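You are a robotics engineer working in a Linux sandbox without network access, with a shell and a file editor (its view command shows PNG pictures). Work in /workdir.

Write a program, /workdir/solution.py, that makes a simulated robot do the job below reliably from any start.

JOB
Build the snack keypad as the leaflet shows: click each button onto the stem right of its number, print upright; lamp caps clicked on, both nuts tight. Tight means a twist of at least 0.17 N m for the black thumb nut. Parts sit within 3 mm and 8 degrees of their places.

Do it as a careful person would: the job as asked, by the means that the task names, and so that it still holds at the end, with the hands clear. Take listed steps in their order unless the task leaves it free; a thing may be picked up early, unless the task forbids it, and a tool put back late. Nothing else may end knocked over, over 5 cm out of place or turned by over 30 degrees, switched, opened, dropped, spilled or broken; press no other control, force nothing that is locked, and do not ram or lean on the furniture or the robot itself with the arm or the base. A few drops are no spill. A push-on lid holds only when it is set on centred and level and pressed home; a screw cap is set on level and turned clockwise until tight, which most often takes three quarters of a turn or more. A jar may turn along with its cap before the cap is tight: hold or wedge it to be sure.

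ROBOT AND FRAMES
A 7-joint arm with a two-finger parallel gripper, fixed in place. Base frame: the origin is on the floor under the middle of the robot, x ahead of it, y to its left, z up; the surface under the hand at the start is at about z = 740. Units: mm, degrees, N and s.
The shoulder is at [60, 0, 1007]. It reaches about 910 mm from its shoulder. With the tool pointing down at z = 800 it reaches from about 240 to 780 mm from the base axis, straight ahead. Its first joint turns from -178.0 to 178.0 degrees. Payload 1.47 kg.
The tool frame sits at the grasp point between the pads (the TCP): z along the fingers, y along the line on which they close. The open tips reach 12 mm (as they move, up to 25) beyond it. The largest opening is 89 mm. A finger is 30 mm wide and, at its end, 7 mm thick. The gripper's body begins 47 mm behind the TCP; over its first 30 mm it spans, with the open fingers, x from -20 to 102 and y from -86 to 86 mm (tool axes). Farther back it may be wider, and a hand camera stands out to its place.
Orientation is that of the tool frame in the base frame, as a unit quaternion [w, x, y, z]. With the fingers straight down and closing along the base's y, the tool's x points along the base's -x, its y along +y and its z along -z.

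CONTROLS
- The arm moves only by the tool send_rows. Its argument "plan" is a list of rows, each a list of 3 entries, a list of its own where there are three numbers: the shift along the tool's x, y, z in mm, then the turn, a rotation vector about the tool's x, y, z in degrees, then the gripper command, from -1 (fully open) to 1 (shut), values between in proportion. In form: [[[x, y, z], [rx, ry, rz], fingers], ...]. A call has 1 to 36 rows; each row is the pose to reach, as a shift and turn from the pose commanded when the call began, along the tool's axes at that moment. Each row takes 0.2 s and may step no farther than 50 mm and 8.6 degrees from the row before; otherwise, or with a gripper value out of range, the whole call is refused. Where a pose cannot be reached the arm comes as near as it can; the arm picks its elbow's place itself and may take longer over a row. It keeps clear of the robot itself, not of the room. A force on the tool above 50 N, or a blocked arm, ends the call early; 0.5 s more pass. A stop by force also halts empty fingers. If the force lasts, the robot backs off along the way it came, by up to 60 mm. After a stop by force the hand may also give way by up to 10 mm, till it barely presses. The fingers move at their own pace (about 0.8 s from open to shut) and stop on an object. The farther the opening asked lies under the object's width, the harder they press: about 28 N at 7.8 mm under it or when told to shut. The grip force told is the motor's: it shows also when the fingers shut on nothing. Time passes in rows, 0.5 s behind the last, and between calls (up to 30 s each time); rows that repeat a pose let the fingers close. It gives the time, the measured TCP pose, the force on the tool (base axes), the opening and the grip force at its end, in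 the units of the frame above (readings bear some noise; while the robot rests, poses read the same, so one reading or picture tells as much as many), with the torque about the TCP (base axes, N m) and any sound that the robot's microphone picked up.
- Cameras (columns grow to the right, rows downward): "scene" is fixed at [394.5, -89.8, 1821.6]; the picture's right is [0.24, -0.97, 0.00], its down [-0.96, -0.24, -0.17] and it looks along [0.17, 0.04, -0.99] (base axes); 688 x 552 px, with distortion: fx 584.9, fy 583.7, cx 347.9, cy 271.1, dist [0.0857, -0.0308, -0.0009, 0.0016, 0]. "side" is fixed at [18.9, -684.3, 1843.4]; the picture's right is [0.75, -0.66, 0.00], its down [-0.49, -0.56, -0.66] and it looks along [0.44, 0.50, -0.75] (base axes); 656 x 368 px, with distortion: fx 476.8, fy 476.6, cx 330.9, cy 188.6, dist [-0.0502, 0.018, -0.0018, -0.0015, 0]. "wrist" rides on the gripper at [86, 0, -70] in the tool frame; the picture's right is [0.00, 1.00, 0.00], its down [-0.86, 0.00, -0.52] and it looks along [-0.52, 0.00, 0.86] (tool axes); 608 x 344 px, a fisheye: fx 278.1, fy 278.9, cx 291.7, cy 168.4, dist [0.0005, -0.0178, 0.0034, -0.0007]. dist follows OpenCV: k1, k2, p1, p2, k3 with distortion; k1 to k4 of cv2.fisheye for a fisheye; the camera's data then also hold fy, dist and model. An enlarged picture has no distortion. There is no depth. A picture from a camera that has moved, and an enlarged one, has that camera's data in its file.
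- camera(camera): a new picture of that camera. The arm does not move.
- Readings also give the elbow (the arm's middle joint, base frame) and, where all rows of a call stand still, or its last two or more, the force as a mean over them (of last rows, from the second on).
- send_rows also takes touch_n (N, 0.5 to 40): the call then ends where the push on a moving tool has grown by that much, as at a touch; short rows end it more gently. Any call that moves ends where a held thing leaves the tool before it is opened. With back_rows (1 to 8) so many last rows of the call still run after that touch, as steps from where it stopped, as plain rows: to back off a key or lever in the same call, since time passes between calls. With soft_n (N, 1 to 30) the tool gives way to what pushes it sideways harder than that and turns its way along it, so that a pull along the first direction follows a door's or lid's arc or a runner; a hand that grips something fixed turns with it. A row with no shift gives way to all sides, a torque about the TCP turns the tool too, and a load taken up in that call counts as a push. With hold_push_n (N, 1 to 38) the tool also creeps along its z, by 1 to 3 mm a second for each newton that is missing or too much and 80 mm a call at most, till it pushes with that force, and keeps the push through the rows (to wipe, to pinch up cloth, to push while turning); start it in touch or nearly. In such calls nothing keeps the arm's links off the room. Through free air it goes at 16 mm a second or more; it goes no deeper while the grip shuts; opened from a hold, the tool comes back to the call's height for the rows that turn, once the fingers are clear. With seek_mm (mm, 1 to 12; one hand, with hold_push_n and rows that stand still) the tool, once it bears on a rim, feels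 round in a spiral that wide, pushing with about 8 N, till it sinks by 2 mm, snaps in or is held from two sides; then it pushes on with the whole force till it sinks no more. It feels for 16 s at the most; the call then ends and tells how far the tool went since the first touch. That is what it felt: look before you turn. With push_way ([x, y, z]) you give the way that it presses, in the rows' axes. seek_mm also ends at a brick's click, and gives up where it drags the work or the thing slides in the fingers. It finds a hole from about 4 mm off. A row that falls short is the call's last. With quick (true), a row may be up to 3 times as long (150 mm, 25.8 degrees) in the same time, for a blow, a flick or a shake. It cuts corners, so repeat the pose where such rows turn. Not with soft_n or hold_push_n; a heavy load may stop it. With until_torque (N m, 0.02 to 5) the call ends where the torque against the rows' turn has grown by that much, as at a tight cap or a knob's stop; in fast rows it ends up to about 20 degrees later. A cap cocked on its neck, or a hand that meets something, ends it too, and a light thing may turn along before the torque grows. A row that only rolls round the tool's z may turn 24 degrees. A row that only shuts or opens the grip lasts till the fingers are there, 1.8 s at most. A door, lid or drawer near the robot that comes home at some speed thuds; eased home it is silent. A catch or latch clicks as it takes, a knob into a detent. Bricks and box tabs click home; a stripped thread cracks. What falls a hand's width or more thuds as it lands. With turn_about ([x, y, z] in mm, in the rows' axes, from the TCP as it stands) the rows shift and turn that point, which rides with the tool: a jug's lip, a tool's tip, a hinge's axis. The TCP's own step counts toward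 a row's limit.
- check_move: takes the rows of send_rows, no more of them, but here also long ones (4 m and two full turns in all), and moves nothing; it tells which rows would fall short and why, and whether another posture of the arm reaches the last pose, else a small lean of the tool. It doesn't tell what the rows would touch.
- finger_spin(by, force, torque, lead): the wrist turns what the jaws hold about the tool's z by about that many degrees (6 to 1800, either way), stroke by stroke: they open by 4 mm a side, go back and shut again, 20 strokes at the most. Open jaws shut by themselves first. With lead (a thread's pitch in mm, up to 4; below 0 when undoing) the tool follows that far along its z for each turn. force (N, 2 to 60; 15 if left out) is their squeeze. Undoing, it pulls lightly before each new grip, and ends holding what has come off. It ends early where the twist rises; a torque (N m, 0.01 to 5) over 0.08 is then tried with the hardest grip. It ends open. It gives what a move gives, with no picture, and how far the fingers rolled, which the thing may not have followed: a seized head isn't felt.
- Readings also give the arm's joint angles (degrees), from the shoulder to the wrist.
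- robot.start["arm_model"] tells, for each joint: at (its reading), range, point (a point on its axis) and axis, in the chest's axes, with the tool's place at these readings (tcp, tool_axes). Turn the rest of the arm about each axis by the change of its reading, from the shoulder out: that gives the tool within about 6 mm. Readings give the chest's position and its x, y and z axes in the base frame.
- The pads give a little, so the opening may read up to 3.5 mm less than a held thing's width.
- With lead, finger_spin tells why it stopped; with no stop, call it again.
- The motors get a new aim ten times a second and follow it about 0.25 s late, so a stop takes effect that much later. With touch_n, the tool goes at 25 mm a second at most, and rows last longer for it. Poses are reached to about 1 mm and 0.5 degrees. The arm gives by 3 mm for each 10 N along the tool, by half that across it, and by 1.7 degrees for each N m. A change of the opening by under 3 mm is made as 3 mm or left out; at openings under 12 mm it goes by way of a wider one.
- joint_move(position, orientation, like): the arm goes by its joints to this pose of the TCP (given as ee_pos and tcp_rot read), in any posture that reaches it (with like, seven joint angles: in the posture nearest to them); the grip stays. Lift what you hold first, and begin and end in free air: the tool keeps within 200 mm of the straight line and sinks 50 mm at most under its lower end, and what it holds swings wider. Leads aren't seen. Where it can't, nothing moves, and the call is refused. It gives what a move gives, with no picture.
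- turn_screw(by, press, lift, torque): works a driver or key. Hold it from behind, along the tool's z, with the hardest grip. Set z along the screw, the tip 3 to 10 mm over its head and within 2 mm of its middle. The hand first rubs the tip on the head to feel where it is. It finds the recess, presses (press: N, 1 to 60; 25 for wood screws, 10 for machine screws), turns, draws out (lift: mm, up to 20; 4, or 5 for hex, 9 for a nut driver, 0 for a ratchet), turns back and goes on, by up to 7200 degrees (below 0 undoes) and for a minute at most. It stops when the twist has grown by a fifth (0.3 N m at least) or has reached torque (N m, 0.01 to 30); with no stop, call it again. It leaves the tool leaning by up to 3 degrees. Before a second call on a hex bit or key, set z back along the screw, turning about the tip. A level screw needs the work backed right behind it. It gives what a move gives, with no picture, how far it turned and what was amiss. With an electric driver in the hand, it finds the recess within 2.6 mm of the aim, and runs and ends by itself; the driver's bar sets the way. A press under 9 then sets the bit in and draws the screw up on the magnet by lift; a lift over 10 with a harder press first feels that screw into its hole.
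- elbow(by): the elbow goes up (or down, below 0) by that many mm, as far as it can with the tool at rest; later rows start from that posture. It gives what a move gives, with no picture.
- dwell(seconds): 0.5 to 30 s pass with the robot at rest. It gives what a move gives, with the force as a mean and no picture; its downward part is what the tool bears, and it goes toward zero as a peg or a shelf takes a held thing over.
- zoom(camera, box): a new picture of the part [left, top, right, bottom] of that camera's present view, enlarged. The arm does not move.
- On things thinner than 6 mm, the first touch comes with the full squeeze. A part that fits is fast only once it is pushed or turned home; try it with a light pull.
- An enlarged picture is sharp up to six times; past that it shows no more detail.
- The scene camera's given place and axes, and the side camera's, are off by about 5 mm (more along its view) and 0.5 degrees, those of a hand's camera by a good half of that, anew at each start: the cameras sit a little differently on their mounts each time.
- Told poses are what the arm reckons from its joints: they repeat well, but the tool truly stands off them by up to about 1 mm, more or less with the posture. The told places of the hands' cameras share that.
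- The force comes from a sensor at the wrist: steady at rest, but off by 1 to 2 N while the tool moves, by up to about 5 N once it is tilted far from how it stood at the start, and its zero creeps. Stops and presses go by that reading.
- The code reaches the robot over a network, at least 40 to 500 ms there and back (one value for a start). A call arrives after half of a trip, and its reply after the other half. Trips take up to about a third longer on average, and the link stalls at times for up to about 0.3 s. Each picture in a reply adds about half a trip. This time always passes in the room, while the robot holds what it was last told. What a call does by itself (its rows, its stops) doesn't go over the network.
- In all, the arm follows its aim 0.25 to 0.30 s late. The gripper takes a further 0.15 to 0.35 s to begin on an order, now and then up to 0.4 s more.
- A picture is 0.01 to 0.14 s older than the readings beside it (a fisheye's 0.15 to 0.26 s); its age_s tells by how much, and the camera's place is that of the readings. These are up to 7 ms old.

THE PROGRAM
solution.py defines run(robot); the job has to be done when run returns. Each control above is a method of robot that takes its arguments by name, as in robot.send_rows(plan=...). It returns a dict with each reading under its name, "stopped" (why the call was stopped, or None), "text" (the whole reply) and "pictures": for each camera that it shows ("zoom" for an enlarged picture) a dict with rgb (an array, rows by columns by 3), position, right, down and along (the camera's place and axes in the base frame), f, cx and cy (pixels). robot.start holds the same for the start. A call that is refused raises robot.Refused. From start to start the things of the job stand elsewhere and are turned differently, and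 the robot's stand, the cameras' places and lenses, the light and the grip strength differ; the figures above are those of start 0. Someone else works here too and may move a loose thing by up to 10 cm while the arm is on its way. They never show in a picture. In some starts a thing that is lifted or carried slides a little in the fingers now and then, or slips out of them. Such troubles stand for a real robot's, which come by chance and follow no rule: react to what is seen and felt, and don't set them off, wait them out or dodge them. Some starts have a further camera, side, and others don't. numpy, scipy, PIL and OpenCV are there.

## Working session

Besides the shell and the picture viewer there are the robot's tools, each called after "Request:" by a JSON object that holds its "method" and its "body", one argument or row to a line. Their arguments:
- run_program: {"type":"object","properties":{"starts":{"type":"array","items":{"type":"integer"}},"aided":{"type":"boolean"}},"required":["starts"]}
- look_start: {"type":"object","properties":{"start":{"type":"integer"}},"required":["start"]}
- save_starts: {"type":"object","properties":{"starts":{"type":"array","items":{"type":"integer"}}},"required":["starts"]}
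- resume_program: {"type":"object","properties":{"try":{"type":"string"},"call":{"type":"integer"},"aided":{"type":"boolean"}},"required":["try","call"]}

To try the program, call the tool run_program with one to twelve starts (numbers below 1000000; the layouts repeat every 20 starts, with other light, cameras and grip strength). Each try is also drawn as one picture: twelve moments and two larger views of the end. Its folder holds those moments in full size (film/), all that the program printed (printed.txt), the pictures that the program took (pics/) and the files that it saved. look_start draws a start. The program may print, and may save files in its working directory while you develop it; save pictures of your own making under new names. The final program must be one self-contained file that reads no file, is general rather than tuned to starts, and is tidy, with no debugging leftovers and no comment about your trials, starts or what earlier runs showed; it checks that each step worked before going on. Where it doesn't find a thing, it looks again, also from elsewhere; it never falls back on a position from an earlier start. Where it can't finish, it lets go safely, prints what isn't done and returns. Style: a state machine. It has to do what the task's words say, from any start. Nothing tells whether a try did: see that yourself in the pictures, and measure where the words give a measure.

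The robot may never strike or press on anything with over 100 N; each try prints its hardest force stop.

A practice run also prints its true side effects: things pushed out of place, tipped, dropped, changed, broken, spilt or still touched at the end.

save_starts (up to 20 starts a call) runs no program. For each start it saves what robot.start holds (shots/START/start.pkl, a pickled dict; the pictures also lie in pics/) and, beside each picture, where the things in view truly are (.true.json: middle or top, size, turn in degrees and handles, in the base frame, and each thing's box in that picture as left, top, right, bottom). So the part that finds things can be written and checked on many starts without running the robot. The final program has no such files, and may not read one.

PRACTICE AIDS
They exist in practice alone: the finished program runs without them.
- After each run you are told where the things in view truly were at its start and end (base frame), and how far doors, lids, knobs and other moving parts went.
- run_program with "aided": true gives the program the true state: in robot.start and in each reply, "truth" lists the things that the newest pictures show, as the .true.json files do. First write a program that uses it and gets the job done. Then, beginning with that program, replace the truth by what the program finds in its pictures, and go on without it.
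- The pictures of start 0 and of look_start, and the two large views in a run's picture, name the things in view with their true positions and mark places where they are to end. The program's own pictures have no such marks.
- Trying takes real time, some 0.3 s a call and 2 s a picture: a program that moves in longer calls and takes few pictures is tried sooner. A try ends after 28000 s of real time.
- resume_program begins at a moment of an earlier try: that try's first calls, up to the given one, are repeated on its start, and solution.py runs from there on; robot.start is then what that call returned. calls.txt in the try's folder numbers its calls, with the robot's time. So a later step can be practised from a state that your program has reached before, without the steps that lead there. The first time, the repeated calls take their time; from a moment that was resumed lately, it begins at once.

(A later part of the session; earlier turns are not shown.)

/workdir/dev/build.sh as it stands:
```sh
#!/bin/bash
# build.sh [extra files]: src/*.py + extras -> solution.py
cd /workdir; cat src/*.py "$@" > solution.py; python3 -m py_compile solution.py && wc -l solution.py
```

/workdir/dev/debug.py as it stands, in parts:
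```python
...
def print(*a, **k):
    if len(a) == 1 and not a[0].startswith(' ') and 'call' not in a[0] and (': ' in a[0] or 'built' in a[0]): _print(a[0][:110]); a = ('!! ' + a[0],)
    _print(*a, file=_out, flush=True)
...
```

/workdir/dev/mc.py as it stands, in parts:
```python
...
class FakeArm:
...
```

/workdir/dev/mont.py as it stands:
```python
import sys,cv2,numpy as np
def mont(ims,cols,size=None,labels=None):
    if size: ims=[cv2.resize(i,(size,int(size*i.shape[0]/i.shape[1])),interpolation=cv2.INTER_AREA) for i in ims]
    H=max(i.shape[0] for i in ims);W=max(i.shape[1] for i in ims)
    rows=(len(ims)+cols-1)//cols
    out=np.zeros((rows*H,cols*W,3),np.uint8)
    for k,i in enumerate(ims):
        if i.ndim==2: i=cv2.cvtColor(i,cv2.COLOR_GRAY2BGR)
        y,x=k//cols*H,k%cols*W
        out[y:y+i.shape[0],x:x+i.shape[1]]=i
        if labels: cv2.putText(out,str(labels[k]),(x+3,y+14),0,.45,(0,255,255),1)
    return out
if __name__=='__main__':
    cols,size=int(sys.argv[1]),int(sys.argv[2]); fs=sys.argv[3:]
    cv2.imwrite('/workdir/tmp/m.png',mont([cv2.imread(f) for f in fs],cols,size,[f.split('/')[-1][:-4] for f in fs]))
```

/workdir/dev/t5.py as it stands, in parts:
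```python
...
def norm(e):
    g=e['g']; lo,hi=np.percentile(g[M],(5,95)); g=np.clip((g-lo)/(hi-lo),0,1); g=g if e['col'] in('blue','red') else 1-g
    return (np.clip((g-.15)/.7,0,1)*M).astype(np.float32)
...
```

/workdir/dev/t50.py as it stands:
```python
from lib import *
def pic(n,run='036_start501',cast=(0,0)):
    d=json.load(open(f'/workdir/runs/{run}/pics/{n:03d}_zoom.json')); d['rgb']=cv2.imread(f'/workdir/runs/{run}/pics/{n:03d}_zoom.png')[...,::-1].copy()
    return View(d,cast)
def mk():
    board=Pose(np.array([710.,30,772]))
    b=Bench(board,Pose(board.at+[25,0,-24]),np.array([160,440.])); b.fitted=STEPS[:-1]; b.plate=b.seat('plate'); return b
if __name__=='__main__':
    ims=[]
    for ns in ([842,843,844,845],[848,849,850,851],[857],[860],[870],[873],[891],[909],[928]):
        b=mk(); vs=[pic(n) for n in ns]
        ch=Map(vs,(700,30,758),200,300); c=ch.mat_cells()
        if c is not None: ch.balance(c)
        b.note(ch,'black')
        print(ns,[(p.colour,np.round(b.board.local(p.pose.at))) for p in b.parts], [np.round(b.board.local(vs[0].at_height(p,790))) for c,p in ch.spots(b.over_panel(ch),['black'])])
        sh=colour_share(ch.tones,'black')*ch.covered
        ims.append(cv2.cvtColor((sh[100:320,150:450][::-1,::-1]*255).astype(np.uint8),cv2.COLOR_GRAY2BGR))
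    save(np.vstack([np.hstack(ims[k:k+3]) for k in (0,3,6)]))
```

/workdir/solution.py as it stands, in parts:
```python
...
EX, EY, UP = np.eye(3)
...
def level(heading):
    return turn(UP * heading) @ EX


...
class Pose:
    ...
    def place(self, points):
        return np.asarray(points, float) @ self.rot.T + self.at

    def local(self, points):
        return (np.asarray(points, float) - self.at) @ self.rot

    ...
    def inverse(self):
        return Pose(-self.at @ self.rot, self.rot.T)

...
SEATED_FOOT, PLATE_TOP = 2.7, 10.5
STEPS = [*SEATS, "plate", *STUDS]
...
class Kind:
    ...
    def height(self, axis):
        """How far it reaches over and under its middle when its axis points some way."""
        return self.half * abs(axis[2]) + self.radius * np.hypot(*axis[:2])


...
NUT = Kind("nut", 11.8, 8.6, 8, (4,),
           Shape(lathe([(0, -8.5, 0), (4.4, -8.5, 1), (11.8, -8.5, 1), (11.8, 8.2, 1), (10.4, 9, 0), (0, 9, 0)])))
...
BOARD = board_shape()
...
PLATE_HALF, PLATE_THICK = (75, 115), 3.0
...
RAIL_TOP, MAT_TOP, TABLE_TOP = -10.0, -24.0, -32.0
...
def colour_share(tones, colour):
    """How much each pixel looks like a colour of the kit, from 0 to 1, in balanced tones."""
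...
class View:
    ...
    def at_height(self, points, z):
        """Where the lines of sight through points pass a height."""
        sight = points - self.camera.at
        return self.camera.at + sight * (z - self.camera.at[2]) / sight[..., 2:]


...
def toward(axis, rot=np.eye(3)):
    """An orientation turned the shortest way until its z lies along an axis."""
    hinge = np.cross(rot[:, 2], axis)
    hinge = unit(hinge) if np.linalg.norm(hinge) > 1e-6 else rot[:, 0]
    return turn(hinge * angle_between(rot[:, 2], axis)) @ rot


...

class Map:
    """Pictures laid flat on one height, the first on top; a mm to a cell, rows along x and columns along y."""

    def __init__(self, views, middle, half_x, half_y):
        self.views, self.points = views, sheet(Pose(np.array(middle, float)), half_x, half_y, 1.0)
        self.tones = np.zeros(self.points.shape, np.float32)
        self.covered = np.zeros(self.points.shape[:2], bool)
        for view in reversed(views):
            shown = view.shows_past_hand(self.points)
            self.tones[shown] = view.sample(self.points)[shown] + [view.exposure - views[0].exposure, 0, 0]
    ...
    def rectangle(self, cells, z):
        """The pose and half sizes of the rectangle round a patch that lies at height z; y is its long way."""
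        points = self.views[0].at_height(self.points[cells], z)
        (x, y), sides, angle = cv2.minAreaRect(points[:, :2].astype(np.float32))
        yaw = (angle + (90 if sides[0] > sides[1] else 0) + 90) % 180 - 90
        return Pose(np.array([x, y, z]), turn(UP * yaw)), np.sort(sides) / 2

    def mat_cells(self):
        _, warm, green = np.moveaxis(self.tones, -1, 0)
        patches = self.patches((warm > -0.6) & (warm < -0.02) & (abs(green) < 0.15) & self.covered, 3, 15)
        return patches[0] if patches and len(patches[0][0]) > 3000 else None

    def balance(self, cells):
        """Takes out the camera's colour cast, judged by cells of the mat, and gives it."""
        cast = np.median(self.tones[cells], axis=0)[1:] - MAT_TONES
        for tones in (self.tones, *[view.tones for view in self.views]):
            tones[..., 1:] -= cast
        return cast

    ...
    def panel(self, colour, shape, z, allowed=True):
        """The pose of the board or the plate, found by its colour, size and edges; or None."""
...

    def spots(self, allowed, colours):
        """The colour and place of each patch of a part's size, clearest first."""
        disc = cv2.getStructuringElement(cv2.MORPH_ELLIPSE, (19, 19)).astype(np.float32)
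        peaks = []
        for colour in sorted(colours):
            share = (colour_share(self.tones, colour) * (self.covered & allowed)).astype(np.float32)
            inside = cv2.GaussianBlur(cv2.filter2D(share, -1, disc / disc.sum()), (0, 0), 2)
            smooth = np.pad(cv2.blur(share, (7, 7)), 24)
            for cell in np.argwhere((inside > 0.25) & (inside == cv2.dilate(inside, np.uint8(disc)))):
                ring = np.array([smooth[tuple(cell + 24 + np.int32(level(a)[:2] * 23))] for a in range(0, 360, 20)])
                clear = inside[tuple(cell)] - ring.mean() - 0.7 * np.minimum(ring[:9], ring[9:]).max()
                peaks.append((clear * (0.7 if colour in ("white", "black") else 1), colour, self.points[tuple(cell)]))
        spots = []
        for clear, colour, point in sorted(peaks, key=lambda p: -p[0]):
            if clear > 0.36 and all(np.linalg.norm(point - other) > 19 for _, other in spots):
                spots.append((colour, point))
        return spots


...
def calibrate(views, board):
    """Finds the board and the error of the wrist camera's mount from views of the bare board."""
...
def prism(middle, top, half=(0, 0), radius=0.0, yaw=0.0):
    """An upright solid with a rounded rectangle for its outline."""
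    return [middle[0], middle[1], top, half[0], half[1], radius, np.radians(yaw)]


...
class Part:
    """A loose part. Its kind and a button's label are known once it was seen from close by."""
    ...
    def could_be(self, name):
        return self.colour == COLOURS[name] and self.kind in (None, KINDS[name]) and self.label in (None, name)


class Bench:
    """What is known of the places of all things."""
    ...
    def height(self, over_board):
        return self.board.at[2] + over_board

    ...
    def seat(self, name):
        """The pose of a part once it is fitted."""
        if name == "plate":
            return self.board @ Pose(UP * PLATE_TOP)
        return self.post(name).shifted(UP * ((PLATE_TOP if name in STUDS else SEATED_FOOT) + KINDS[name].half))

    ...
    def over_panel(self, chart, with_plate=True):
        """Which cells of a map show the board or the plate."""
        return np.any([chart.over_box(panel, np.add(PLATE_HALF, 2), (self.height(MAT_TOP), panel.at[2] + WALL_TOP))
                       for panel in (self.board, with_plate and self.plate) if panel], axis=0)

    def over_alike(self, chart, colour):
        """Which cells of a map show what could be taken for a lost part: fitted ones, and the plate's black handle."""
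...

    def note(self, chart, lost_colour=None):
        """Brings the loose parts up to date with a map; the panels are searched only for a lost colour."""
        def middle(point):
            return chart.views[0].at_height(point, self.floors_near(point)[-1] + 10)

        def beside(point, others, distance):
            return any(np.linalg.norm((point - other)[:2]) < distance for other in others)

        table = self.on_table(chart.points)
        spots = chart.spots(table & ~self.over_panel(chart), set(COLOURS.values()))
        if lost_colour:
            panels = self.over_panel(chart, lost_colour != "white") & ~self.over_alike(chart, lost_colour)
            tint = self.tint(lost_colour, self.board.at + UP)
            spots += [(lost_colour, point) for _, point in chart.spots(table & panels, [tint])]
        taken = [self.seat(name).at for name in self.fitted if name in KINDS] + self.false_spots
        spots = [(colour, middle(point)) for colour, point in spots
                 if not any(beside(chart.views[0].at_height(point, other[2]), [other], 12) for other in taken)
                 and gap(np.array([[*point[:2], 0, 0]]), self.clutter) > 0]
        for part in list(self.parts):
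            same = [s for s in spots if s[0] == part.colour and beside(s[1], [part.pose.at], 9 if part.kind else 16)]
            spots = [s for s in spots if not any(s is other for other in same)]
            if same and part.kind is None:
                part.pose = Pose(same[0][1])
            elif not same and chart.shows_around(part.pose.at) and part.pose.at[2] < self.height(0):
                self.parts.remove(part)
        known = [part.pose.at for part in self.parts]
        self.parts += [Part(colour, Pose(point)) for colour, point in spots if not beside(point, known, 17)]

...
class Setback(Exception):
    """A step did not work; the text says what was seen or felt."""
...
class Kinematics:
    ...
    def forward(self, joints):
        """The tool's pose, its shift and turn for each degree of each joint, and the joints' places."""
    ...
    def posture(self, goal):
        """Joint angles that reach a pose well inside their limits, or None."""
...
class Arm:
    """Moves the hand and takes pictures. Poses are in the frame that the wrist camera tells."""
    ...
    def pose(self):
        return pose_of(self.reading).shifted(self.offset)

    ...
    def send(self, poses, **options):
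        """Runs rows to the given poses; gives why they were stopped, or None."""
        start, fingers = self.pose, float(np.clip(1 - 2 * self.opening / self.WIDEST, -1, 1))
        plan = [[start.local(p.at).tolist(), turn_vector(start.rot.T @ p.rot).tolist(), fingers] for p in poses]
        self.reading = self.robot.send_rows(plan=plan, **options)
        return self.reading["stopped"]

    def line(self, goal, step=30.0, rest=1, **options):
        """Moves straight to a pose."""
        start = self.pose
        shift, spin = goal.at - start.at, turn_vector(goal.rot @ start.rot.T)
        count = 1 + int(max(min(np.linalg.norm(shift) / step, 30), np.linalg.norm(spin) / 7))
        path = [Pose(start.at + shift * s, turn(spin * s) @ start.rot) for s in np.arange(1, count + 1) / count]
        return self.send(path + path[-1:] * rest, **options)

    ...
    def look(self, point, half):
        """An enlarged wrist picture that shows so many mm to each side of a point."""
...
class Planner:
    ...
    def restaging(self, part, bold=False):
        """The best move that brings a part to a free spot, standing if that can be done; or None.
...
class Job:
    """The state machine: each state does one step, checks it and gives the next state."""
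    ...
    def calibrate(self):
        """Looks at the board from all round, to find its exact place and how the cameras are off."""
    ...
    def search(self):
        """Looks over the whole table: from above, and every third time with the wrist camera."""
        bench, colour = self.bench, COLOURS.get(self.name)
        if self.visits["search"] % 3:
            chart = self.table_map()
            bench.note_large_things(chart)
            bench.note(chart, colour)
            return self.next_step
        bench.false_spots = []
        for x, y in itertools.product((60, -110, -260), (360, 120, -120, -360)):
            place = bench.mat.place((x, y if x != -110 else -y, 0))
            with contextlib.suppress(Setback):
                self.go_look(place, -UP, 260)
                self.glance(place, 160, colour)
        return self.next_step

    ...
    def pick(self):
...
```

View /tmp/a.png

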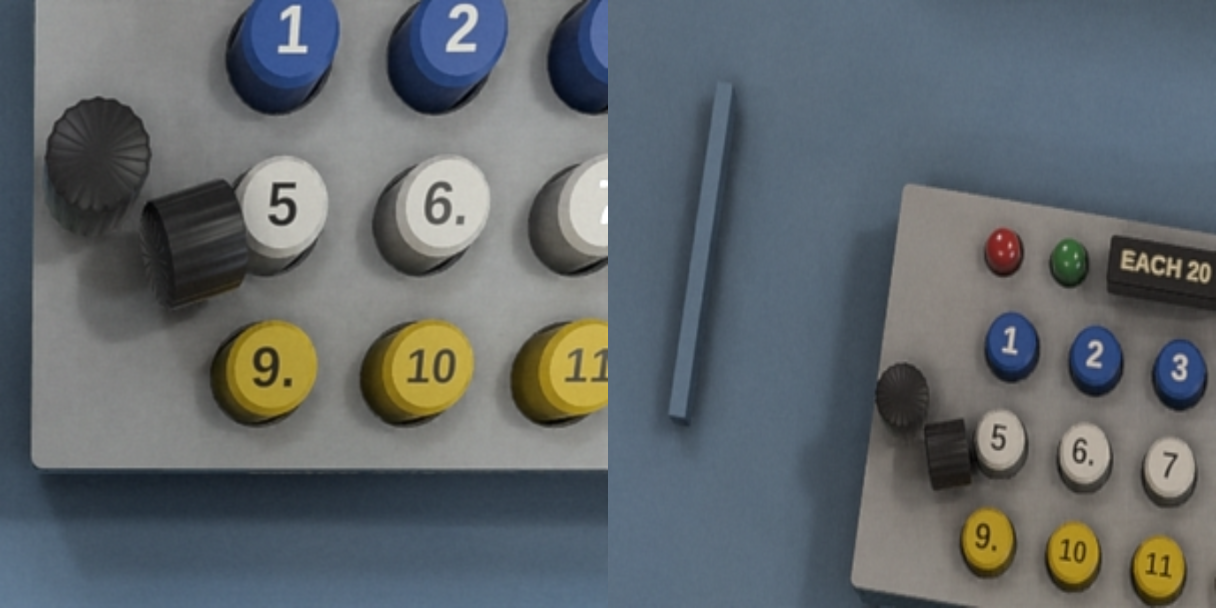

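```bash
cd /workdir; sed -n '/^class Joints/,/^# ---------------------------------------------------------------- planning/p' solution.py | sed -n 1,205p; sed -n '/    def way_to/,/    def travel/p;/    def raised/,/^$/p' solution.py; sed -n '/^def colour_share/,/^class /p' solution.py | head -30
cat > dev/t60.py <<'E'
from t50 import *
def mk():
    board=Pose(np.array([610.,-70,772]))
    b=Bench(board,Pose(board.at+[25,0,-24]),np.array([160,440.])); b.fitted=STEPS[:-1]; b.plate=b.seat('plate'); return b
if __name__=='__main__':
    ims=[]
    for ns in ([726,727,728,729],[735,736,737,738],[759],[780]):
        b=mk(); vs=[pic(n,'043_start532') for n in ns]
        ch=Map(vs,(600,-70,758),200,300); c=ch.mat_cells()
        if c is not None: ch.balance(c)
        b.note(ch,'black')
        print(ns,[(p.colour,np.round(b.board.local(p.pose.at))) for p in b.parts])
        sh=colour_share(ch.tones,'black')*ch.covered
        im=cv2.cvtColor((sh*255).astype(np.uint8),cv2.COLOR_GRAY2BGR)
        im[b.over_alike(ch,'black'),2]=160; im[~b.over_panel(ch),0]=120
        ims.append(cv2.resize(im[100:320,270:450][::-1,::-1],None,fx=2,fy=2))
    cv2.imwrite('/tmp/a.png',np.hstack(ims))
E
cd dev; python3 t60.py
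```

```text
    def raised(self, pose, rise):
        """A pose higher up and, for a great rise, drawn in toward the robot."""
        out = (pose.at - self.joints.shoulder) * [1, 1, 0]
        inward = np.clip(rise - 60, 0, max(0, np.linalg.norm(out) - 380))
        return pose.shifted(UP * rise - unit(out) * inward)

    def way_to(self, goal, start, highest=200):
        """The lowest pose over a goal to which the arm can swing from a posture, and its joints there; or None."""
        for rise in (0, 30, 60, 120, 200):
            over = self.raised(goal, rise)
            joints = self.joints.posture(over) if rise <= highest else None
            if joints is not None and self.swing_is_clear(start, joints):
                return over, joints
        return None

    def has_way(self, goal, rise=HOVER):
        """Whether the hand can come over a pose from high up."""
        high = self.joints.aloft(self.joints.azimuth(goal.at))
        return self.way_to(goal.shifted(UP * rise), self.joints.posture(high)) is not None

    def travel(self, goal, detour=True):
def colour_share(tones, colour):
    """How much each pixel looks like a colour of the kit, from 0 to 1, in balanced tones."""
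    light, warm, green = np.moveaxis(tones, -1, 0)
    plain = ramp(abs(green), 0.25, 0.12)
    if colour == "red":
        return ramp(green, -0.08, -0.3) * ramp(warm, 0.1, 0.4)
    if colour == "green":
        return ramp(green, 0.13, 0.35) * ramp(warm, 0.9, 0.6)
    if colour == "pale green":
        return colour_share(tones, "green") * ramp(warm + green, 0.44, 0.54)
    if colour == "yellow":
        return ramp(green, 0.15, 0.35) * ramp(warm, 0.6, 1.0)
    if colour == "blue":
        return ramp(warm, -0.45, -0.75)
    grey = ramp(warm, -0.22, -0.08) * ramp(warm, 0.52, 0.36)
    if colour == "white":
        return plain * grey * ramp(light, -0.4, -0.15)
    return plain * ramp(light - 0.35 * grey, -0.55, -0.85) * ramp(warm, -0.75, -0.55)


class View:
[726, 727, 728, 729] [('black', array([-21.,  78.,  21.]))]
[735, 736, 737, 738] [('black', array([-21.,  78.,  21.]))]
[759] [('black', array([-204.,   97.,  -22.])), ('black', array([-204.,  150.,  -22.])), ('black', array([ 9., 99., 20.]))]
[780] [('black', array([-214.,   79.,  -22.])), ('black', array([-210.,  128.,  -22.])), ('black', array([-21.,  78.,  20.]))]
```

View /tmp/a.png

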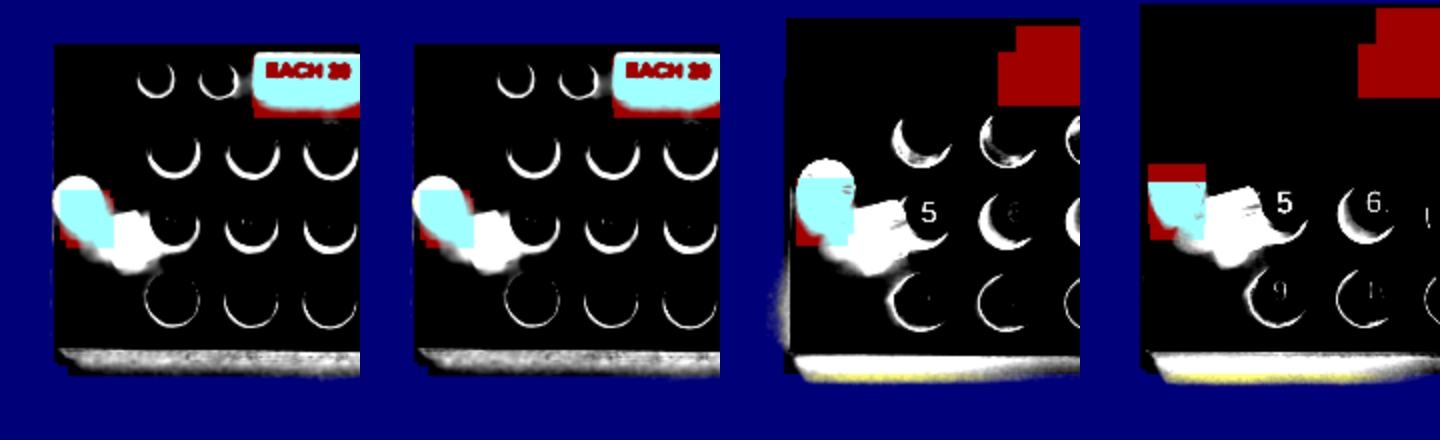

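```bash
cd /workdir; cat dev/t51.py | cut -c1-220; ls runs/043_start532/pics | grep png | head -16 | tr '\n' ' '; sed -n '/^class Arm/,/^# ---------------------------------------------------------------- planning/p' solution.py | grep -v '^$' | sed -n 1,135p
```

```text
from t50 import *
sc=np.zeros(2); vs=[pic(n) for n in (3,5,6,7)]
ch=Map(vs,(600,0,758),400,750)
for _ in range(2):
    c=ch.mat_cells(); sc+=ch.balance(c)
board=ch.panel('green',BOARD,772); mat,half=ch.rectangle(c,748)
ws=[pic(n) for n in (11,14,18,21,25,29)]
me,b2,miss=calibrate(ws,board); se=b2@board.inverse(); mat=se@mat
b=Bench(b2,mat,half); ch=Map(ws,b2.at+UP*MAT_TOP,130,200); wc=ch.balance(ch.covered&~b.over_panel(ch))
print(b2.at,b2.yaw,miss,me.at,half,sc,wc)
L=lambda p:f'Pose(np.array({p.at.tolist()}),np.array({p.rot.tolist()}))'
open('e50.py','w').write(f'''
def find_board(self):
    a=self.arm; a.mount_error={L(me)}; a.scene_error={L(se)}
    a.casts=dict(scene=np.array({sc.tolist()}),wrist=np.array({wc.tolist()}))
    b=self.bench=Bench({L(b2)},{L(mat)},np.array({half.tolist()}))
    b.fitted=STEPS[:-1]; b.plate=b.seat('plate'); b.rails=[prism(np.array([755,315,0]), b.height(RAIL_TOP), PLATE_HALF)]
    self.planner=Planner(a,b); self.calibrated=True; a.opening=a.width
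    return self.search
Job.find_board=find_board
''')
000_scene.png 000_side.png 000_wrist.png 003_zoom.png 004_zoom.png 005_zoom.png 006_zoom.png 010_zoom.png 014_zoom.png 018_zoom.png 021_zoom.png 025_zoom.png 029_zoom.png 033_zoom.png 034_zoom.png 035_zoom.png class Arm:
    """Moves the hand and takes pictures. Poses are in the frame that the wrist camera tells."""
    CAMERA_AT = np.array([86.0, 0.0, -70.3])
    WIDEST = 88.8
    def __init__(self, robot):
        self.robot, self.reading = robot, robot.start
        self.joints = Kinematics(robot.start)
        self.opening = self.WIDEST
        self.offset = np.zeros(3)
        self.mount_error = self.scene_error = Pose(np.zeros(3))
        self.casts = {"wrist": np.zeros(2), "scene": np.zeros(2)}
        self.load = np.zeros((0, 4))
        self.lens = self.full_picture("wrist")
        self.mount = Pose(self.CAMERA_AT, pose_of(robot.start).rot.T @ View(self.lens).camera.rot)
    @property
    def pose(self):
        return pose_of(self.reading).shifted(self.offset)
    @property
    def width(self):
        return self.reading["grip_width"]
    @property
    def angles(self):
        return np.array(self.reading["joint angles"])
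    def body(self):
        """The hand and what it holds as spheres in the tool's frame."""
        return np.vstack([hand_spheres(round(self.width)), self.load])
    def full_picture(self, camera):
        return self.robot.start["pictures"].get(camera) or self.robot.camera(camera=camera)["pictures"][camera]
    def send(self, poses, **options):
        """Runs rows to the given poses; gives why they were stopped, or None."""
        start, fingers = self.pose, float(np.clip(1 - 2 * self.opening / self.WIDEST, -1, 1))
        plan = [[start.local(p.at).tolist(), turn_vector(start.rot.T @ p.rot).tolist(), fingers] for p in poses]
        self.reading = self.robot.send_rows(plan=plan, **options)
        return self.reading["stopped"]
    def line(self, goal, step=30.0, rest=1, **options):
        """Moves straight to a pose."""
        start = self.pose
        shift, spin = goal.at - start.at, turn_vector(goal.rot @ start.rot.T)
        count = 1 + int(max(min(np.linalg.norm(shift) / step, 30), np.linalg.norm(spin) / 7))
        path = [Pose(start.at + shift * s, turn(spin * s) @ start.rot) for s in np.arange(1, count + 1) / count]
        return self.send(path + path[-1:] * rest, **options)
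    def move(self, goal, **options):
        """Moves straight to a pose through free air."""
        if self.line(goal, **options):
            raise Setback(f"a move was stopped: {self.reading['stopped']}")
    def press(self, force, rows=8, stir=0.0):
        """Pushes straight down with a force and gives way sideways, while it stirs in circles of some radius.
        Tells whether something was heard to click.
        """
        start = self.pose
        circles = [start.shifted(level(a) * stir * min(1, a / 180)) for a in range(45, 765, 45)] if stir else []
        self.send(circles + [start] * rows, hold_push_n=force, soft_n=max(2 if stir else 1, force / 8),
                  push_way=(-UP @ start.rot).tolist())
        return any(sound in str(self.reading.get("heard")) for sound in ("snap", "click"))
    def ease_off(self):
        """Takes the push off what the hand bears on."""
        if self.reading["contact_force"][2] > 6:
            self.press(2, rows=5)
    def spin(self, by, torque):
        """Turns a nut with the fingers; gives why that ended early, or an empty text."""
        self.reading = self.robot.finger_spin(by=by, force=20, torque=torque, lead=float(np.sign(by)))
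        self.opening = self.width if self.reading["grip_force"] < 5 else 0
        return self.reading["stopped"] or ""
    def lift(self, by, **options):
        self.move(self.pose.shifted(UP * by), **options)
    def grip(self, opening):
        self.opening = opening
        self.send([self.pose] * 3)
    def swing(self, goal, joints):
        """Moves by the joints to a pose, in a given posture; by rows on the same way if that is refused.
        It then waits for the hand to settle, as a picture is a little older than its readings.
        """
        x, y, z, w = Rotation.from_matrix(goal.rot).as_quat()
        try:
            self.reading = self.robot.joint_move(position=(goal.at - self.offset).tolist(),
                                                 orientation=[w, x, y, z], like=joints.tolist())
        except self.robot.Refused:
            count = 2 + int(abs(joints - self.angles).max() / 3.5)
            path = [self.joints.forward(angles)[0] for angles in np.linspace(self.angles, joints, count)[1:]]
            path += [goal] * 3
            for first in range(0, len(path), 20):
                if self.send(path[first:first + 20]):
                    break
        if self.reading["stopped"]:
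            raise Setback(f"a move was stopped: {self.reading['stopped']}")
        self.reading = self.robot.dwell(seconds=0.5)
    def look(self, point, half):
        """An enlarged wrist picture that shows so many mm to each side of a point."""
        local = (self.pose @ self.mount @ self.mount_error).local(point)
        off_axis = np.arctan2(np.hypot(*local[:2]), local[2])
        pixel = unit(local[:2]) * off_axis * self.lens["f"] + [self.lens["cx"], self.lens["cy"]]
        radius = np.arctan(half / np.linalg.norm(local)) * self.lens["f"]
        size = np.array(self.lens["rgb"].shape[1::-1])
        radius = min(radius, size.min() / 2)
        pixel = np.clip(pixel, radius, size - radius)
        reply = self.robot.zoom(camera="wrist", box=np.r_[pixel - radius, pixel + radius].tolist())
        view = View(reply["pictures"]["zoom"], self.casts["wrist"])
        self.offset = view.camera.at - pose_of(self.reading).place(self.CAMERA_AT)
        view.camera = view.camera @ self.mount_error
        view.hide(spheres_at(self.pose, hand_spheres(round(self.width))))
        return view
    def overview(self):
        """The four quarters of the scene camera's picture, enlarged."""
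        height, width = self.full_picture("scene")["rgb"].shape[:2]
        views = []
        for x, y in itertools.product((0, 0.47), repeat=2):
            box = [x * width, y * height, (x + 0.53) * width, (y + 0.53) * height]
            views.append(View(self.robot.zoom(camera="scene", box=box)["pictures"]["zoom"], self.casts["scene"]))
            views[-1].camera = self.scene_error @ views[-1].camera
            views[-1].hide(np.vstack([spheres_at(self.pose, self.body()), self.joints.links(self.angles)]))
        return views
    def sweep(self):
        """Three wide wrist pictures of the table, from high up."""
        views = []
        for azimuth in (0, 40, -40):
            goal = Pose(self.joints.aloft(azimuth).at + UP * 60, hand(azimuth, 25))
            self.swing(goal, self.joints.posture(goal))
            views.append(self.look(goal.place((-80, 0, 300)), 300))
        return views
# ---------------------------------------------------------------- planning
```

```bash
cd /workdir/dev; cat > t61.py <<'E'
from t50 import pic
from lib import *
import sys
R='043_start532'
sc=np.zeros(2); vs=[pic(n,R) for n in (3,4,5,6)]
ch=Map(vs,(600,0,758),400,750)
for _ in range(2):
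    c=ch.mat_cells(); sc+=ch.balance(c)
board=ch.panel('green',BOARD,772); mat,half=ch.rectangle(c,748)
ws=[pic(n,R) for n in (10,14,18,21,25,29)]
me,b2,miss=calibrate(ws,board); se=b2@board.inverse(); mat=se@mat
b=Bench(b2,mat,half); ch=Map(ws,b2.at+UP*MAT_TOP,130,200); wc=ch.balance(ch.covered&~b.over_panel(ch))
print(b2.at,b2.yaw,miss,me.at,half,sc,wc)
L=lambda p:f'Pose(np.array({p.at.tolist()}),np.array({p.rot.tolist()}))'
open('e61.py','w').write(f'''
ME={L(me)}; SE={L(se)}; CASTS=dict(scene=np.array({sc.tolist()}),wrist=np.array({wc.tolist()}))
def mkb():
    b=Bench({L(b2)},{L(mat)},np.array({half.tolist()}))
    b.fitted=STEPS[:-1]; b.plate=b.seat('plate'); b.rails=[prism(np.array([655,215,0]), b.height(RAIL_TOP), PLATE_HALF)]
    return b
def find_board(self):
    a=self.arm; a.mount_error=ME; a.scene_error=SE; a.casts=CASTS
    b=self.bench=mkb()
    self.planner=Planner(a,b); self.calibrated=True; a.opening=a.width
    return self.search
Job.find_board=find_board
''')
E
python3 t61.py; cat > t62.py <<'E'
from t50 import pic
from lib import *
exec(open('e61.py').read())
def views(ns):
    vs=[pic(n,'043_start532',CASTS['scene' if len(ns)>1 else 'wrist']) for n in ns]
    for v in vs: v.camera = SE@v.camera if len(ns)>1 else v.camera@ME
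    return vs
ims=[]
for ns in ([726,727,728,729],[735,736,737,738],[759],[780]):
    b=mkb(); ch=Map(views(ns),(600,-70,758),200,300)
    b.note(ch,'black')
    print(ns,[(p.colour,np.round(b.board.local(p.pose.at))) for p in b.parts],[np.round(b.board.local(ch.views[0].at_height(p,792))) for c,p in ch.spots(b.over_panel(ch)&~b.over_alike(ch,'black'),['black'])])
    sh=colour_share(ch.tones,'black')*ch.covered
    im=cv2.cvtColor((sh*255).astype(np.uint8),cv2.COLOR_GRAY2BGR)
    im[b.over_alike(ch,'black'),2]=160; im[~b.over_panel(ch),0]=120
    ims.append(cv2.resize(im[100:320,270:450][::-1,::-1],None,fx=2,fy=2))
cv2.imwrite('/tmp/a.png',np.hstack(ims))
E
python3 t62.py; grep -n "^STUDS\|^SEATS\|^HANDLE\|^HOVER\|^NUT\b" -A1 ../solution.py
```

```text
[611.12 -69.83 773.1 ] 0.05425262125545671 0.21326152901070336 [0.45 2.97 2.18] [161.33 442.79] [ 0.02 -0.01] [-0.05 -0.  ]
[726, 727, 728, 729] [('black', array([192., 132., -22.])), ('black', array([192.,  86., -22.])), ('black', array([192., 173., -22.])), ('black', array([192.,  43., -22.]))] []
[735, 736, 737, 738] [('black', array([192., 132., -22.])), ('black', array([192.,  84., -22.])), ('black', array([192., 174., -22.])), ('black', array([192.,  43., -22.]))] []
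[759] [('black', array([-208.,   97.,  -22.])), ('black', array([-207.,  150.,  -22.]))] []
[780] [('black', array([-215.,   80.,  -22.])), ('black', array([-215.,  128.,  -22.]))] []
152:SEATS = {"red cap": (55, 66), "green cap": (55, 36), "C": (55, -57),
153-         **{name: (20 - 36 * (k // 4), 57 - 38 * (k % 4)) for k, name in enumerate(NUMBERS)}}
154:STUDS = {"left nut": (-8, 101), "right nut": (-8, -101)}
155-BASE_TOP, STEM_TOP, WALL_TOP, STUD_TOP = 3.0, 10.0, 8.0, 24.0
--
190:NUT = Kind("nut", 11.8, 8.6, 8, (4,),
191-           Shape(lathe([(0, -8.5, 0), (4.4, -8.5, 1), (11.8, -8.5, 1), (11.8, 8.2, 1), (10.4, 9, 0), (0, 9, 0)])))
--
213:HANDLE, HANDLE_HALF, HANDLE_TOP = (55, -8), (9, 26), 17.0
214-RAIL_TOP, MAT_TOP, TABLE_TOP = -10.0, -24.0, -32.0
--
1126:HOVER = 45.0
1127-PICK_SLACK, RELEASE_SLACK = 9.0, 5.0
```

View /tmp/a.png

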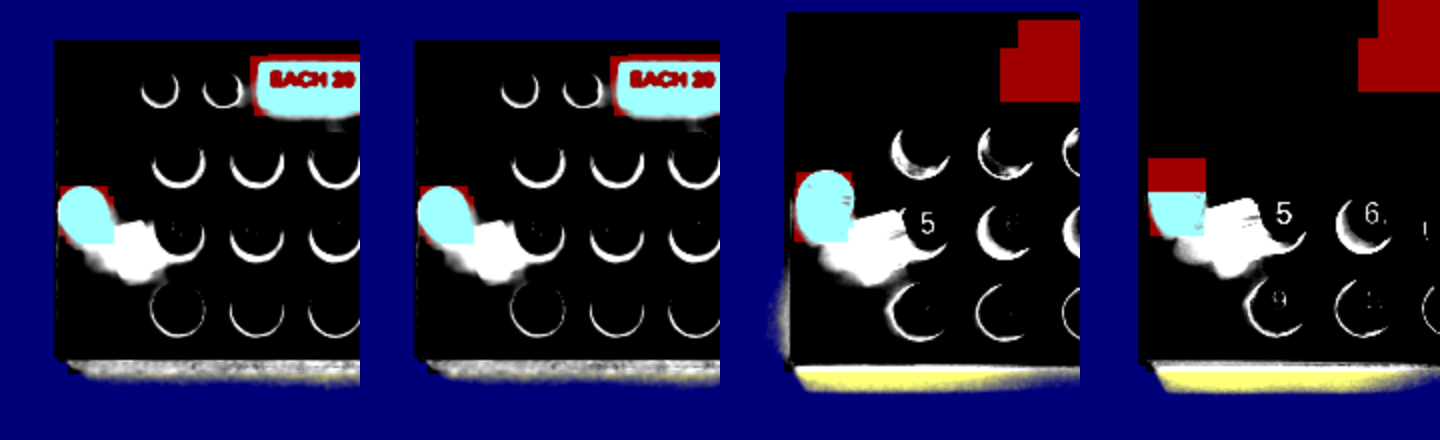

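```bash
cd /workdir/dev; cat t58.py | cut -c1-200 | head -30; cat > t63.py <<'E'
exec(open('t62.py').read().split('ims=[]')[0])
import inspect, textwrap, lib
src=textwrap.dedent(open('../solution.py').read().split('    def spots')[1].split('\n\n\n')[0].join(['    def spots','']))
src=src.replace('clear > 0.36','clear > 0.0').replace('spots.append((colour, point))','spots.append((round(float(clear),2), point))')
exec(src); 
for ns in ([726,727,728,729],[735,736,737,738],[759],[780],[744],[747],[756]):
    b=mkb(); ch=Map(views(ns),(600,-70,758),200,300)
    print(ns,[(c,np.round(b.board.local(ch.views[0].at_height(p,792)))[:2].tolist()) for c,p in spots(ch,b.over_panel(ch)&~b.over_alike(ch,'black'),['black'])])
E
python3 t63.py; cd ..; python3 - <<'E'
import numpy as np
for s in (526,532,531):
    c=[l.split() for l in open(f'runs/043_start{s}/calls.txt') if l.split() and l.split()[0].isdigit()]
    d=[float(c[i][1])-float(c[i-1][1]) for i in range(1,len(c)) if c[i][3]=='joint_move' ]
    w=[float(c[i][1])-float(c[i-1][1]) for i in range(1,len(c)) if c[i][3]=='dwell' ]
    print(s,np.round(np.percentile(d,[0,5,25,50,75,100]),1),np.round(np.median(w),1))
E
grep -n "Kinematics" -A75 solution.py | sed -n 1,85p | cut -d- -f2- | grep -v '^$'
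```

```text
from t55 import *
from t50 import pic
import re
T={502:((618,-19,781),13),504:((644,-32,781),9),508:((611,42,783),13),509:((646,-31,783),9)}
for s,(t,k) in T.items():
    L=pickle.load(open(f'/workdir/runs/041_start{s}/log.pkl','rb'))
    e=[q for q in L if q['tag']=='locate' and np.linalg.norm(q['pose'][0]-t)<8][-1]
    b=Bench(Pose(*e['board']),Pose(*e['mat']),e['mat_half']); b.fitted=STEPS[:k]; p=Part(e['colour'],Pose(*e['pose']),BUTTON,None); b.parts=[p]
    t0=time.time(); m=Planner(FakeArm(),b).restaging(p,True); h=m and m.pick.inverse()@p.pose
    print(s,b.board.local(p.pose.at),round(p.pose.lean),round(bearing(p.pose.axis)),m and (h.at,h.axis,round(m.pick.yaw),round(180-m.pick.lean),round(bite(BUTTON,h),1),round(bite(BUTTON,h,4),1),b.spac
run='041_start506'; L=pickle.load(open(f'/workdir/runs/{run}/log.pkl','rb')); e=[q for q in L if q['tag']=='locate'][-1]
sc=np.array(eval(re.findall(r"'scene': array\((\[.*?\])\)",open(f'/workdir/runs/{run}/dbg.txt').read())[-1]))
for n,c in ((778,sc),(802,e['views'][0]['cast']),(787,e['views'][0]['cast'])):
    b=Bench(Pose(*e['board']),Pose(*e['mat']),e['mat_half']); b.fitted=STEPS[:9]
    b.note(Map([pic(n,run,c)],b.board.at-UP*14,120,160),'white'); print(n,[(p.colour,np.round(b.board.local(p.pose.at))) for p in b.parts])
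b=Bench(Pose(*e['board']),Pose(*e['mat']),e['mat_half']); b.note(Map([pic(778,run,sc)],b.board.at-UP*14,120,160),'red'); print(len(b.parts))
for s in (13,51,55,57,72,78,84): print(s,trial(s))
[726, 727, 728, 729] [(0.35, [-26.0, 78.0]), (0.17, [-26.0, -55.0]), (0.06, [-81.0, 83.0])]
[735, 736, 737, 738] [(0.35, [-26.0, 78.0]), (0.17, [-26.0, -55.0]), (0.06, [-81.0, 84.0])]
[759] [(0.28, [-23.0, 27.0]), (0.27, [-23.0, -9.0]), (0.24, [12.0, 65.0]), (0.17, [-27.0, 80.0])]
[780] [(0.27, [-27.0, 79.0]), (0.25, [-25.0, 27.0])]
[744] [(0.45, [-64.0, 105.0]), (0.31, [-13.0, -43.0]), (0.27, [-13.0, -6.0]), (0.26, [16.0, 91.0]), (0.24, [-10.0, 29.0]), (0.24, [11.0, 114.0]), (0.15, [52.0, 29.0]), (0.14, [16.0, 31.0]), (0.14, [34.0, -12.0]), (0.11, [15.0, -44.0]), (0.08, [16.0, -7.0])]
[747] [(0.25, [-7.0, -27.0]), (0.21, [-28.0, 83.0]), (0.21, [-9.0, 7.0]), (0.09, [-61.0, -100.0])]
[756] [(0.17, [-27.0, -59.0]), (0.16, [-26.0, 11.0]), (0.09, [-27.0, -24.0])]
526 [1.2 1.5 1.9 2.4 3.7 6.6] 1.1
532 [1.1 1.4 1.8 2.6 3.6 6.4] 1.1
531 [1.3 1.6 2.1 2.7 4.  5.6] 1.2
920:class Kinematics:
    """The arm's joints, to choose postures with the elbow up and the wrist untwisted."""
    def __init__(self, start):
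        model = start["arm_model"]
        chest = Pose(np.array(start["chest position"]), np.array(start["chest axes"]).T)
        self.zero = np.array(model["at"])
        self.axes = unit(np.array(model["axis"]) @ chest.rot.T)
        self.points = chest.place(model["point"])
        self.tool = chest @ Pose(np.array(model["tcp"]), np.array(model["tool_axes"]).T)
        self.low, self.high = (np.array(model["range"]) + [10, -10]).T
        self.low[[1, 3]], self.high[3] = (-45, 45), 162
        self.shoulder = self.points[1]
    def forward(self, joints):
        """The tool's pose, its shift and turn for each degree of each joint, and the joints' places."""
        link, axes, points = Pose(np.zeros(3)), [], []
        for axis, point, angle in zip(self.axes, self.points, joints - self.zero):
            axes.append(link.rot @ axis)
            points.append(link.place(point))
            rot = turn(axis * angle)
            link = link @ Pose(point - rot @ point, rot)
        tool = link @ self.tool
        return tool, np.hstack([np.radians(np.cross(axes, tool.at - points)), axes]).T, points
    def links(self, joints):
        """The arm from the shoulder to the wrist as spheres."""
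        points = self.forward(joints)[2]
        middles = np.vstack([np.linspace(points[1], points[3], 6), np.linspace(points[3], points[5], 7)])
        return np.column_stack([middles, np.linspace(85, 60, len(middles))])
    def azimuth(self, point):
        return bearing(point - self.shoulder)
    def aloft(self, azimuth):
        """A high pose with the hand straight down, toward one side."""
        return Pose(self.shoulder + level(azimuth) * 450 + UP * 40, hand(azimuth))
    def posture(self, goal):
        """Joint angles that reach a pose well inside their limits, or None."""
        wrist = goal.at - goal.axis * 250
        azimuth = self.azimuth(wrist)
        outward = np.degrees(np.arcsin(goal.axis @ level(azimuth)))
        roll = wrap(azimuth - bearing(np.cross(UP, goal.rot[:, 1])))
        joints = np.array([azimuth, 30, 0, 95, 0, 55 - outward, np.clip(roll, -160, 160)])
        scale = np.array([1, 1, 1, 5, 5, 5])
        for _ in range(30):
            tool, slopes, _ = self.forward(joints)
            miss = np.r_[goal.at - tool.at, turn_vector(goal.rot @ tool.rot.T)] * scale
            slopes = slopes * scale[:, None]
            bounded = np.clip(joints, self.low + 1, self.high - 1)
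            wanted = np.where([0, 0, 1, 0, 1, 0, 0], 0, bounded)
            urge = np.where(bounded != joints, 1, [0, 0, 3e-4, 0, 3e-4, 0, 0])
            step = np.linalg.solve(slopes.T @ slopes + np.diag(urge + 1e-4),
                                   slopes.T @ miss + urge * (wanted - joints))
            joints = joints + step / max(1, abs(step).max() / 25)
            if abs(step).max() < 0.2:
                break
        inside = np.all((joints > self.low) & (joints < self.high)) and np.all(abs(joints[[2, 4]]) < (40, 70))
        return joints if inside and np.linalg.norm(miss) < 1.5 else None
class Arm:
    """Moves the hand and takes pictures. Poses are in the frame that the wrist camera tells."""
    CAMERA_AT = np.array([86.0, 0.0, -70.3])
    WIDEST = 88.8
    def __init__(self, robot):
        self.robot, self.reading = robot, robot.start
990:        self.joints = Kinematics(robot.start)
        self.opening = self.WIDEST
        self.offset = np.zeros(3)
        self.mount_error = self.scene_error = Pose(np.zeros(3))
        self.casts = {"wrist": np.zeros(2), "scene": np.zeros(2)}
        self.load = np.zeros((0, 4))
        self.lens = self.full_picture("wrist")
        self.mount = Pose(self.CAMERA_AT, pose_of(robot.start).rot.T @ View(self.lens).camera.rot)
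    @property
    def pose(self):
        return pose_of(self.reading).shifted(self.offset)
    @property
    def width(self):
```

```bash
cd /workdir; cat dev/ed.py | head -20; grep -n "def could_be" -A6 solution.py; grep -ln "def spots\|def note(\|def swing(\|def search" src/*; grep -n "^GOOD_MATCH\|^PLATE_MATCH" src/*; python3 - <<'E'
import glob
def sub(old,new):
    hits=[f for f in glob.glob('src/*.py') if old in open(f).read()]
    assert len(hits)==1 and open(hits[0]).read().count(old)==1,(old,hits)
    s=open(hits[0]).read(); open(hits[0],'w').write(s.replace(old,new))
sub('''    def spots(self, allowed, colours):
        """The colour and place of each patch of a part's size, clearest first."""''','''    def spots(self, allowed, colours, least=CLEAR_SPOT):
        """The colour and place of each patch of a part's size that stands out by the least given, clearest first."""''')
sub('if clear > 0.36 and all','if clear > least and all')
sub('def note(self, chart, lost_colour=None):','def note(self, chart, lost_colour=None, least=CLEAR_SPOT):')
sub('chart.spots(table & panels, [tint])]','chart.spots(table & panels, [tint], least)]')
sub('''            bench.note(chart, colour)
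            return self.next_step
''','''            bench.note(chart, colour)
            if colour and not any(part.could_be(self.name) for part in bench.parts):
                bench.note(chart, colour, FAINT_SPOT)  # among fitted parts and their shadows, a part stands out less
            return self.next_step
''')
sub('''class Map:
''','''CLEAR_SPOT, FAINT_SPOT = 0.36, 0.18  # how much a patch of colour stands out from what is round it


class Map:
''')
old=[s for s in (open(f).read() for f in glob.glob('src/*.py')) if 'def swing(self' in s][0]
old=old[old.index('    def swing(self'):old.index('    def look(self')]
sub(old,'''    def glide(self, goal, joints):
        """Moves slowly by rows to a pose, on the way that the joints take to a given posture."""
        way = [self.joints.forward(angles)[0].at for angles in np.linspace(self.angles, joints, 9)]
        length = np.linalg.norm(np.diff(way, axis=0), axis=1).sum()
        count = 2 + int(max(abs(joints - self.angles).max() / 3.5, length / self.GLIDE_STEP))
        path = [self.joints.forward(angles)[0] for angles in np.linspace(self.angles, joints, count)[1:]] + [goal]
        for first in range(0, len(path), 20):
            self.send(path[first:first + 20])
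            self.check_not_stopped()

    def swing(self, goal, joints):
        """Moves by the joints to a pose, in a given posture. A load goes slowly, so it is not flung if it slips.

        It then waits for the hand to settle, as a picture is a little older than its readings.
        """
        x, y, z, w = Rotation.from_matrix(goal.rot).as_quat()
        if len(self.load):
            self.glide(goal, joints)
        try:
            self.reading = self.robot.joint_move(position=(goal.at - self.offset).tolist(),
                                                 orientation=[w, x, y, z], like=joints.tolist())
        except self.robot.Refused:
            self.glide(goal, joints)
        self.check_not_stopped()
        self.reading = self.robot.dwell(seconds=0.5)

''')
sub('''        if self.line(goal, **options):
            raise Setback(f"a move was stopped: {self.reading['stopped']}")
''','''        self.line(goal, **options)
        self.check_not_stopped()

    def check_not_stopped(self):
        if self.reading["stopped"]:
            raise Setback(f"a move was stopped: {self.reading['stopped']}")
''')
sub('''    WIDEST = 88.8
''','''    WIDEST = 88.8
    GLIDE_STEP = 20.0  # mm a row
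''')
E
cat > dev/e62.py <<'E'


_glide = Arm.glide
DRIFT = []
def glide(self, goal, joints):
    start = self.angles
    _glide(self, goal, joints)
    DRIFT.append((int(abs(joints - start).max()), np.round(self.angles - joints).astype(int).tolist(), round(float(np.linalg.norm(self.pose.at - goal.at)), 1)))
Arm.glide = glide
_next = Job.next_step
def next_step(self):
    if len(self.bench.fitted) >= 4:
        print(DRIFT)
        return None
    return _next(self)
Job.next_step = next_step
E
bash dev/build.sh; cd dev; cat > t64.py <<'E'
from t55 import *
exec(open('e61.py').read().split('def find_board')[0])
for y,brg in ((78,100),(79,105),(77,97),(80,110)):
    b=mkb(); rot=toward(level(brg),np.eye(3)); p=Part('black',Pose(b.board.place((-26,y,PLATE_TOP+11.8)),rot),NUT,None); b.parts=[p]
    t0=time.time(); pl=Planner(FakeArm(),b); m=pl.restaging(p,False) or pl.restaging(p,True); h=m and m.pick.inverse()@p.pose
    print(y,brg,m and (h.at,h.axis,round(m.pick.yaw),round(180-m.pick.lean)),round(time.time()-t0,1))
E
timeout 60 python3 t64.py; cd ..; bash dev/build.sh dev/e62.py; tail -c 300 solution.py
```

```text
def sub(f,a,b,n=1):
    f='/workdir/'+f; s=open(f).read(); assert s.count(a)>=1,(f,a); open(f,'w').write(s.replace(a,b) if n==0 else s.replace(a,b,n))
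def between(f,a,b,new):
    f='/workdir/'+f; s=open(f).read(); i=s.index(a); j=s.index(b,i) if b else len(s); open(f,'w').write(s[:i]+new+s[j:])
764:    def could_be(self, name):
765-        return self.colour == COLOURS[name] and self.kind in (None, KINDS[name]) and self.label in (None, name)
766-
767-
768-class Bench:
769-    """What is known of the places of all things."""
770-
src/35_parts.py
src/50_bench.py
src/60_arm.py
src/80_job.py
src/35_parts.py:5:GOOD_MATCH, PLATE_MATCH = 0.4, 0.55
1898 solution.py
78 100 (array([10. ,  0. , 29.5]), array([-0., -1.,  0.]), 10, 0) 1.1
79 105 (array([10. ,  0. , 29.5]), array([-0., -1., -0.]), 15, 0) 1.1
77 97 (array([10. ,  0. , 29.5]), array([ 0., -1., -0.]), 7, 0) 1.1
80 110 (array([10. ,  0. , 29.5]), array([ 0., -1.,  0.]), 20, 0) 1.2
1914 solution.py
, np.round(self.angles - joints).astype(int).tolist(), round(float(np.linalg.norm(self.pose.at - goal.at)), 1)))
Arm.glide = glide
_next = Job.next_step
def next_step(self):
    if len(self.bench.fitted) >= 4:
        print(DRIFT)
        return None
    return _next(self)
Job.next_step = next_step
```

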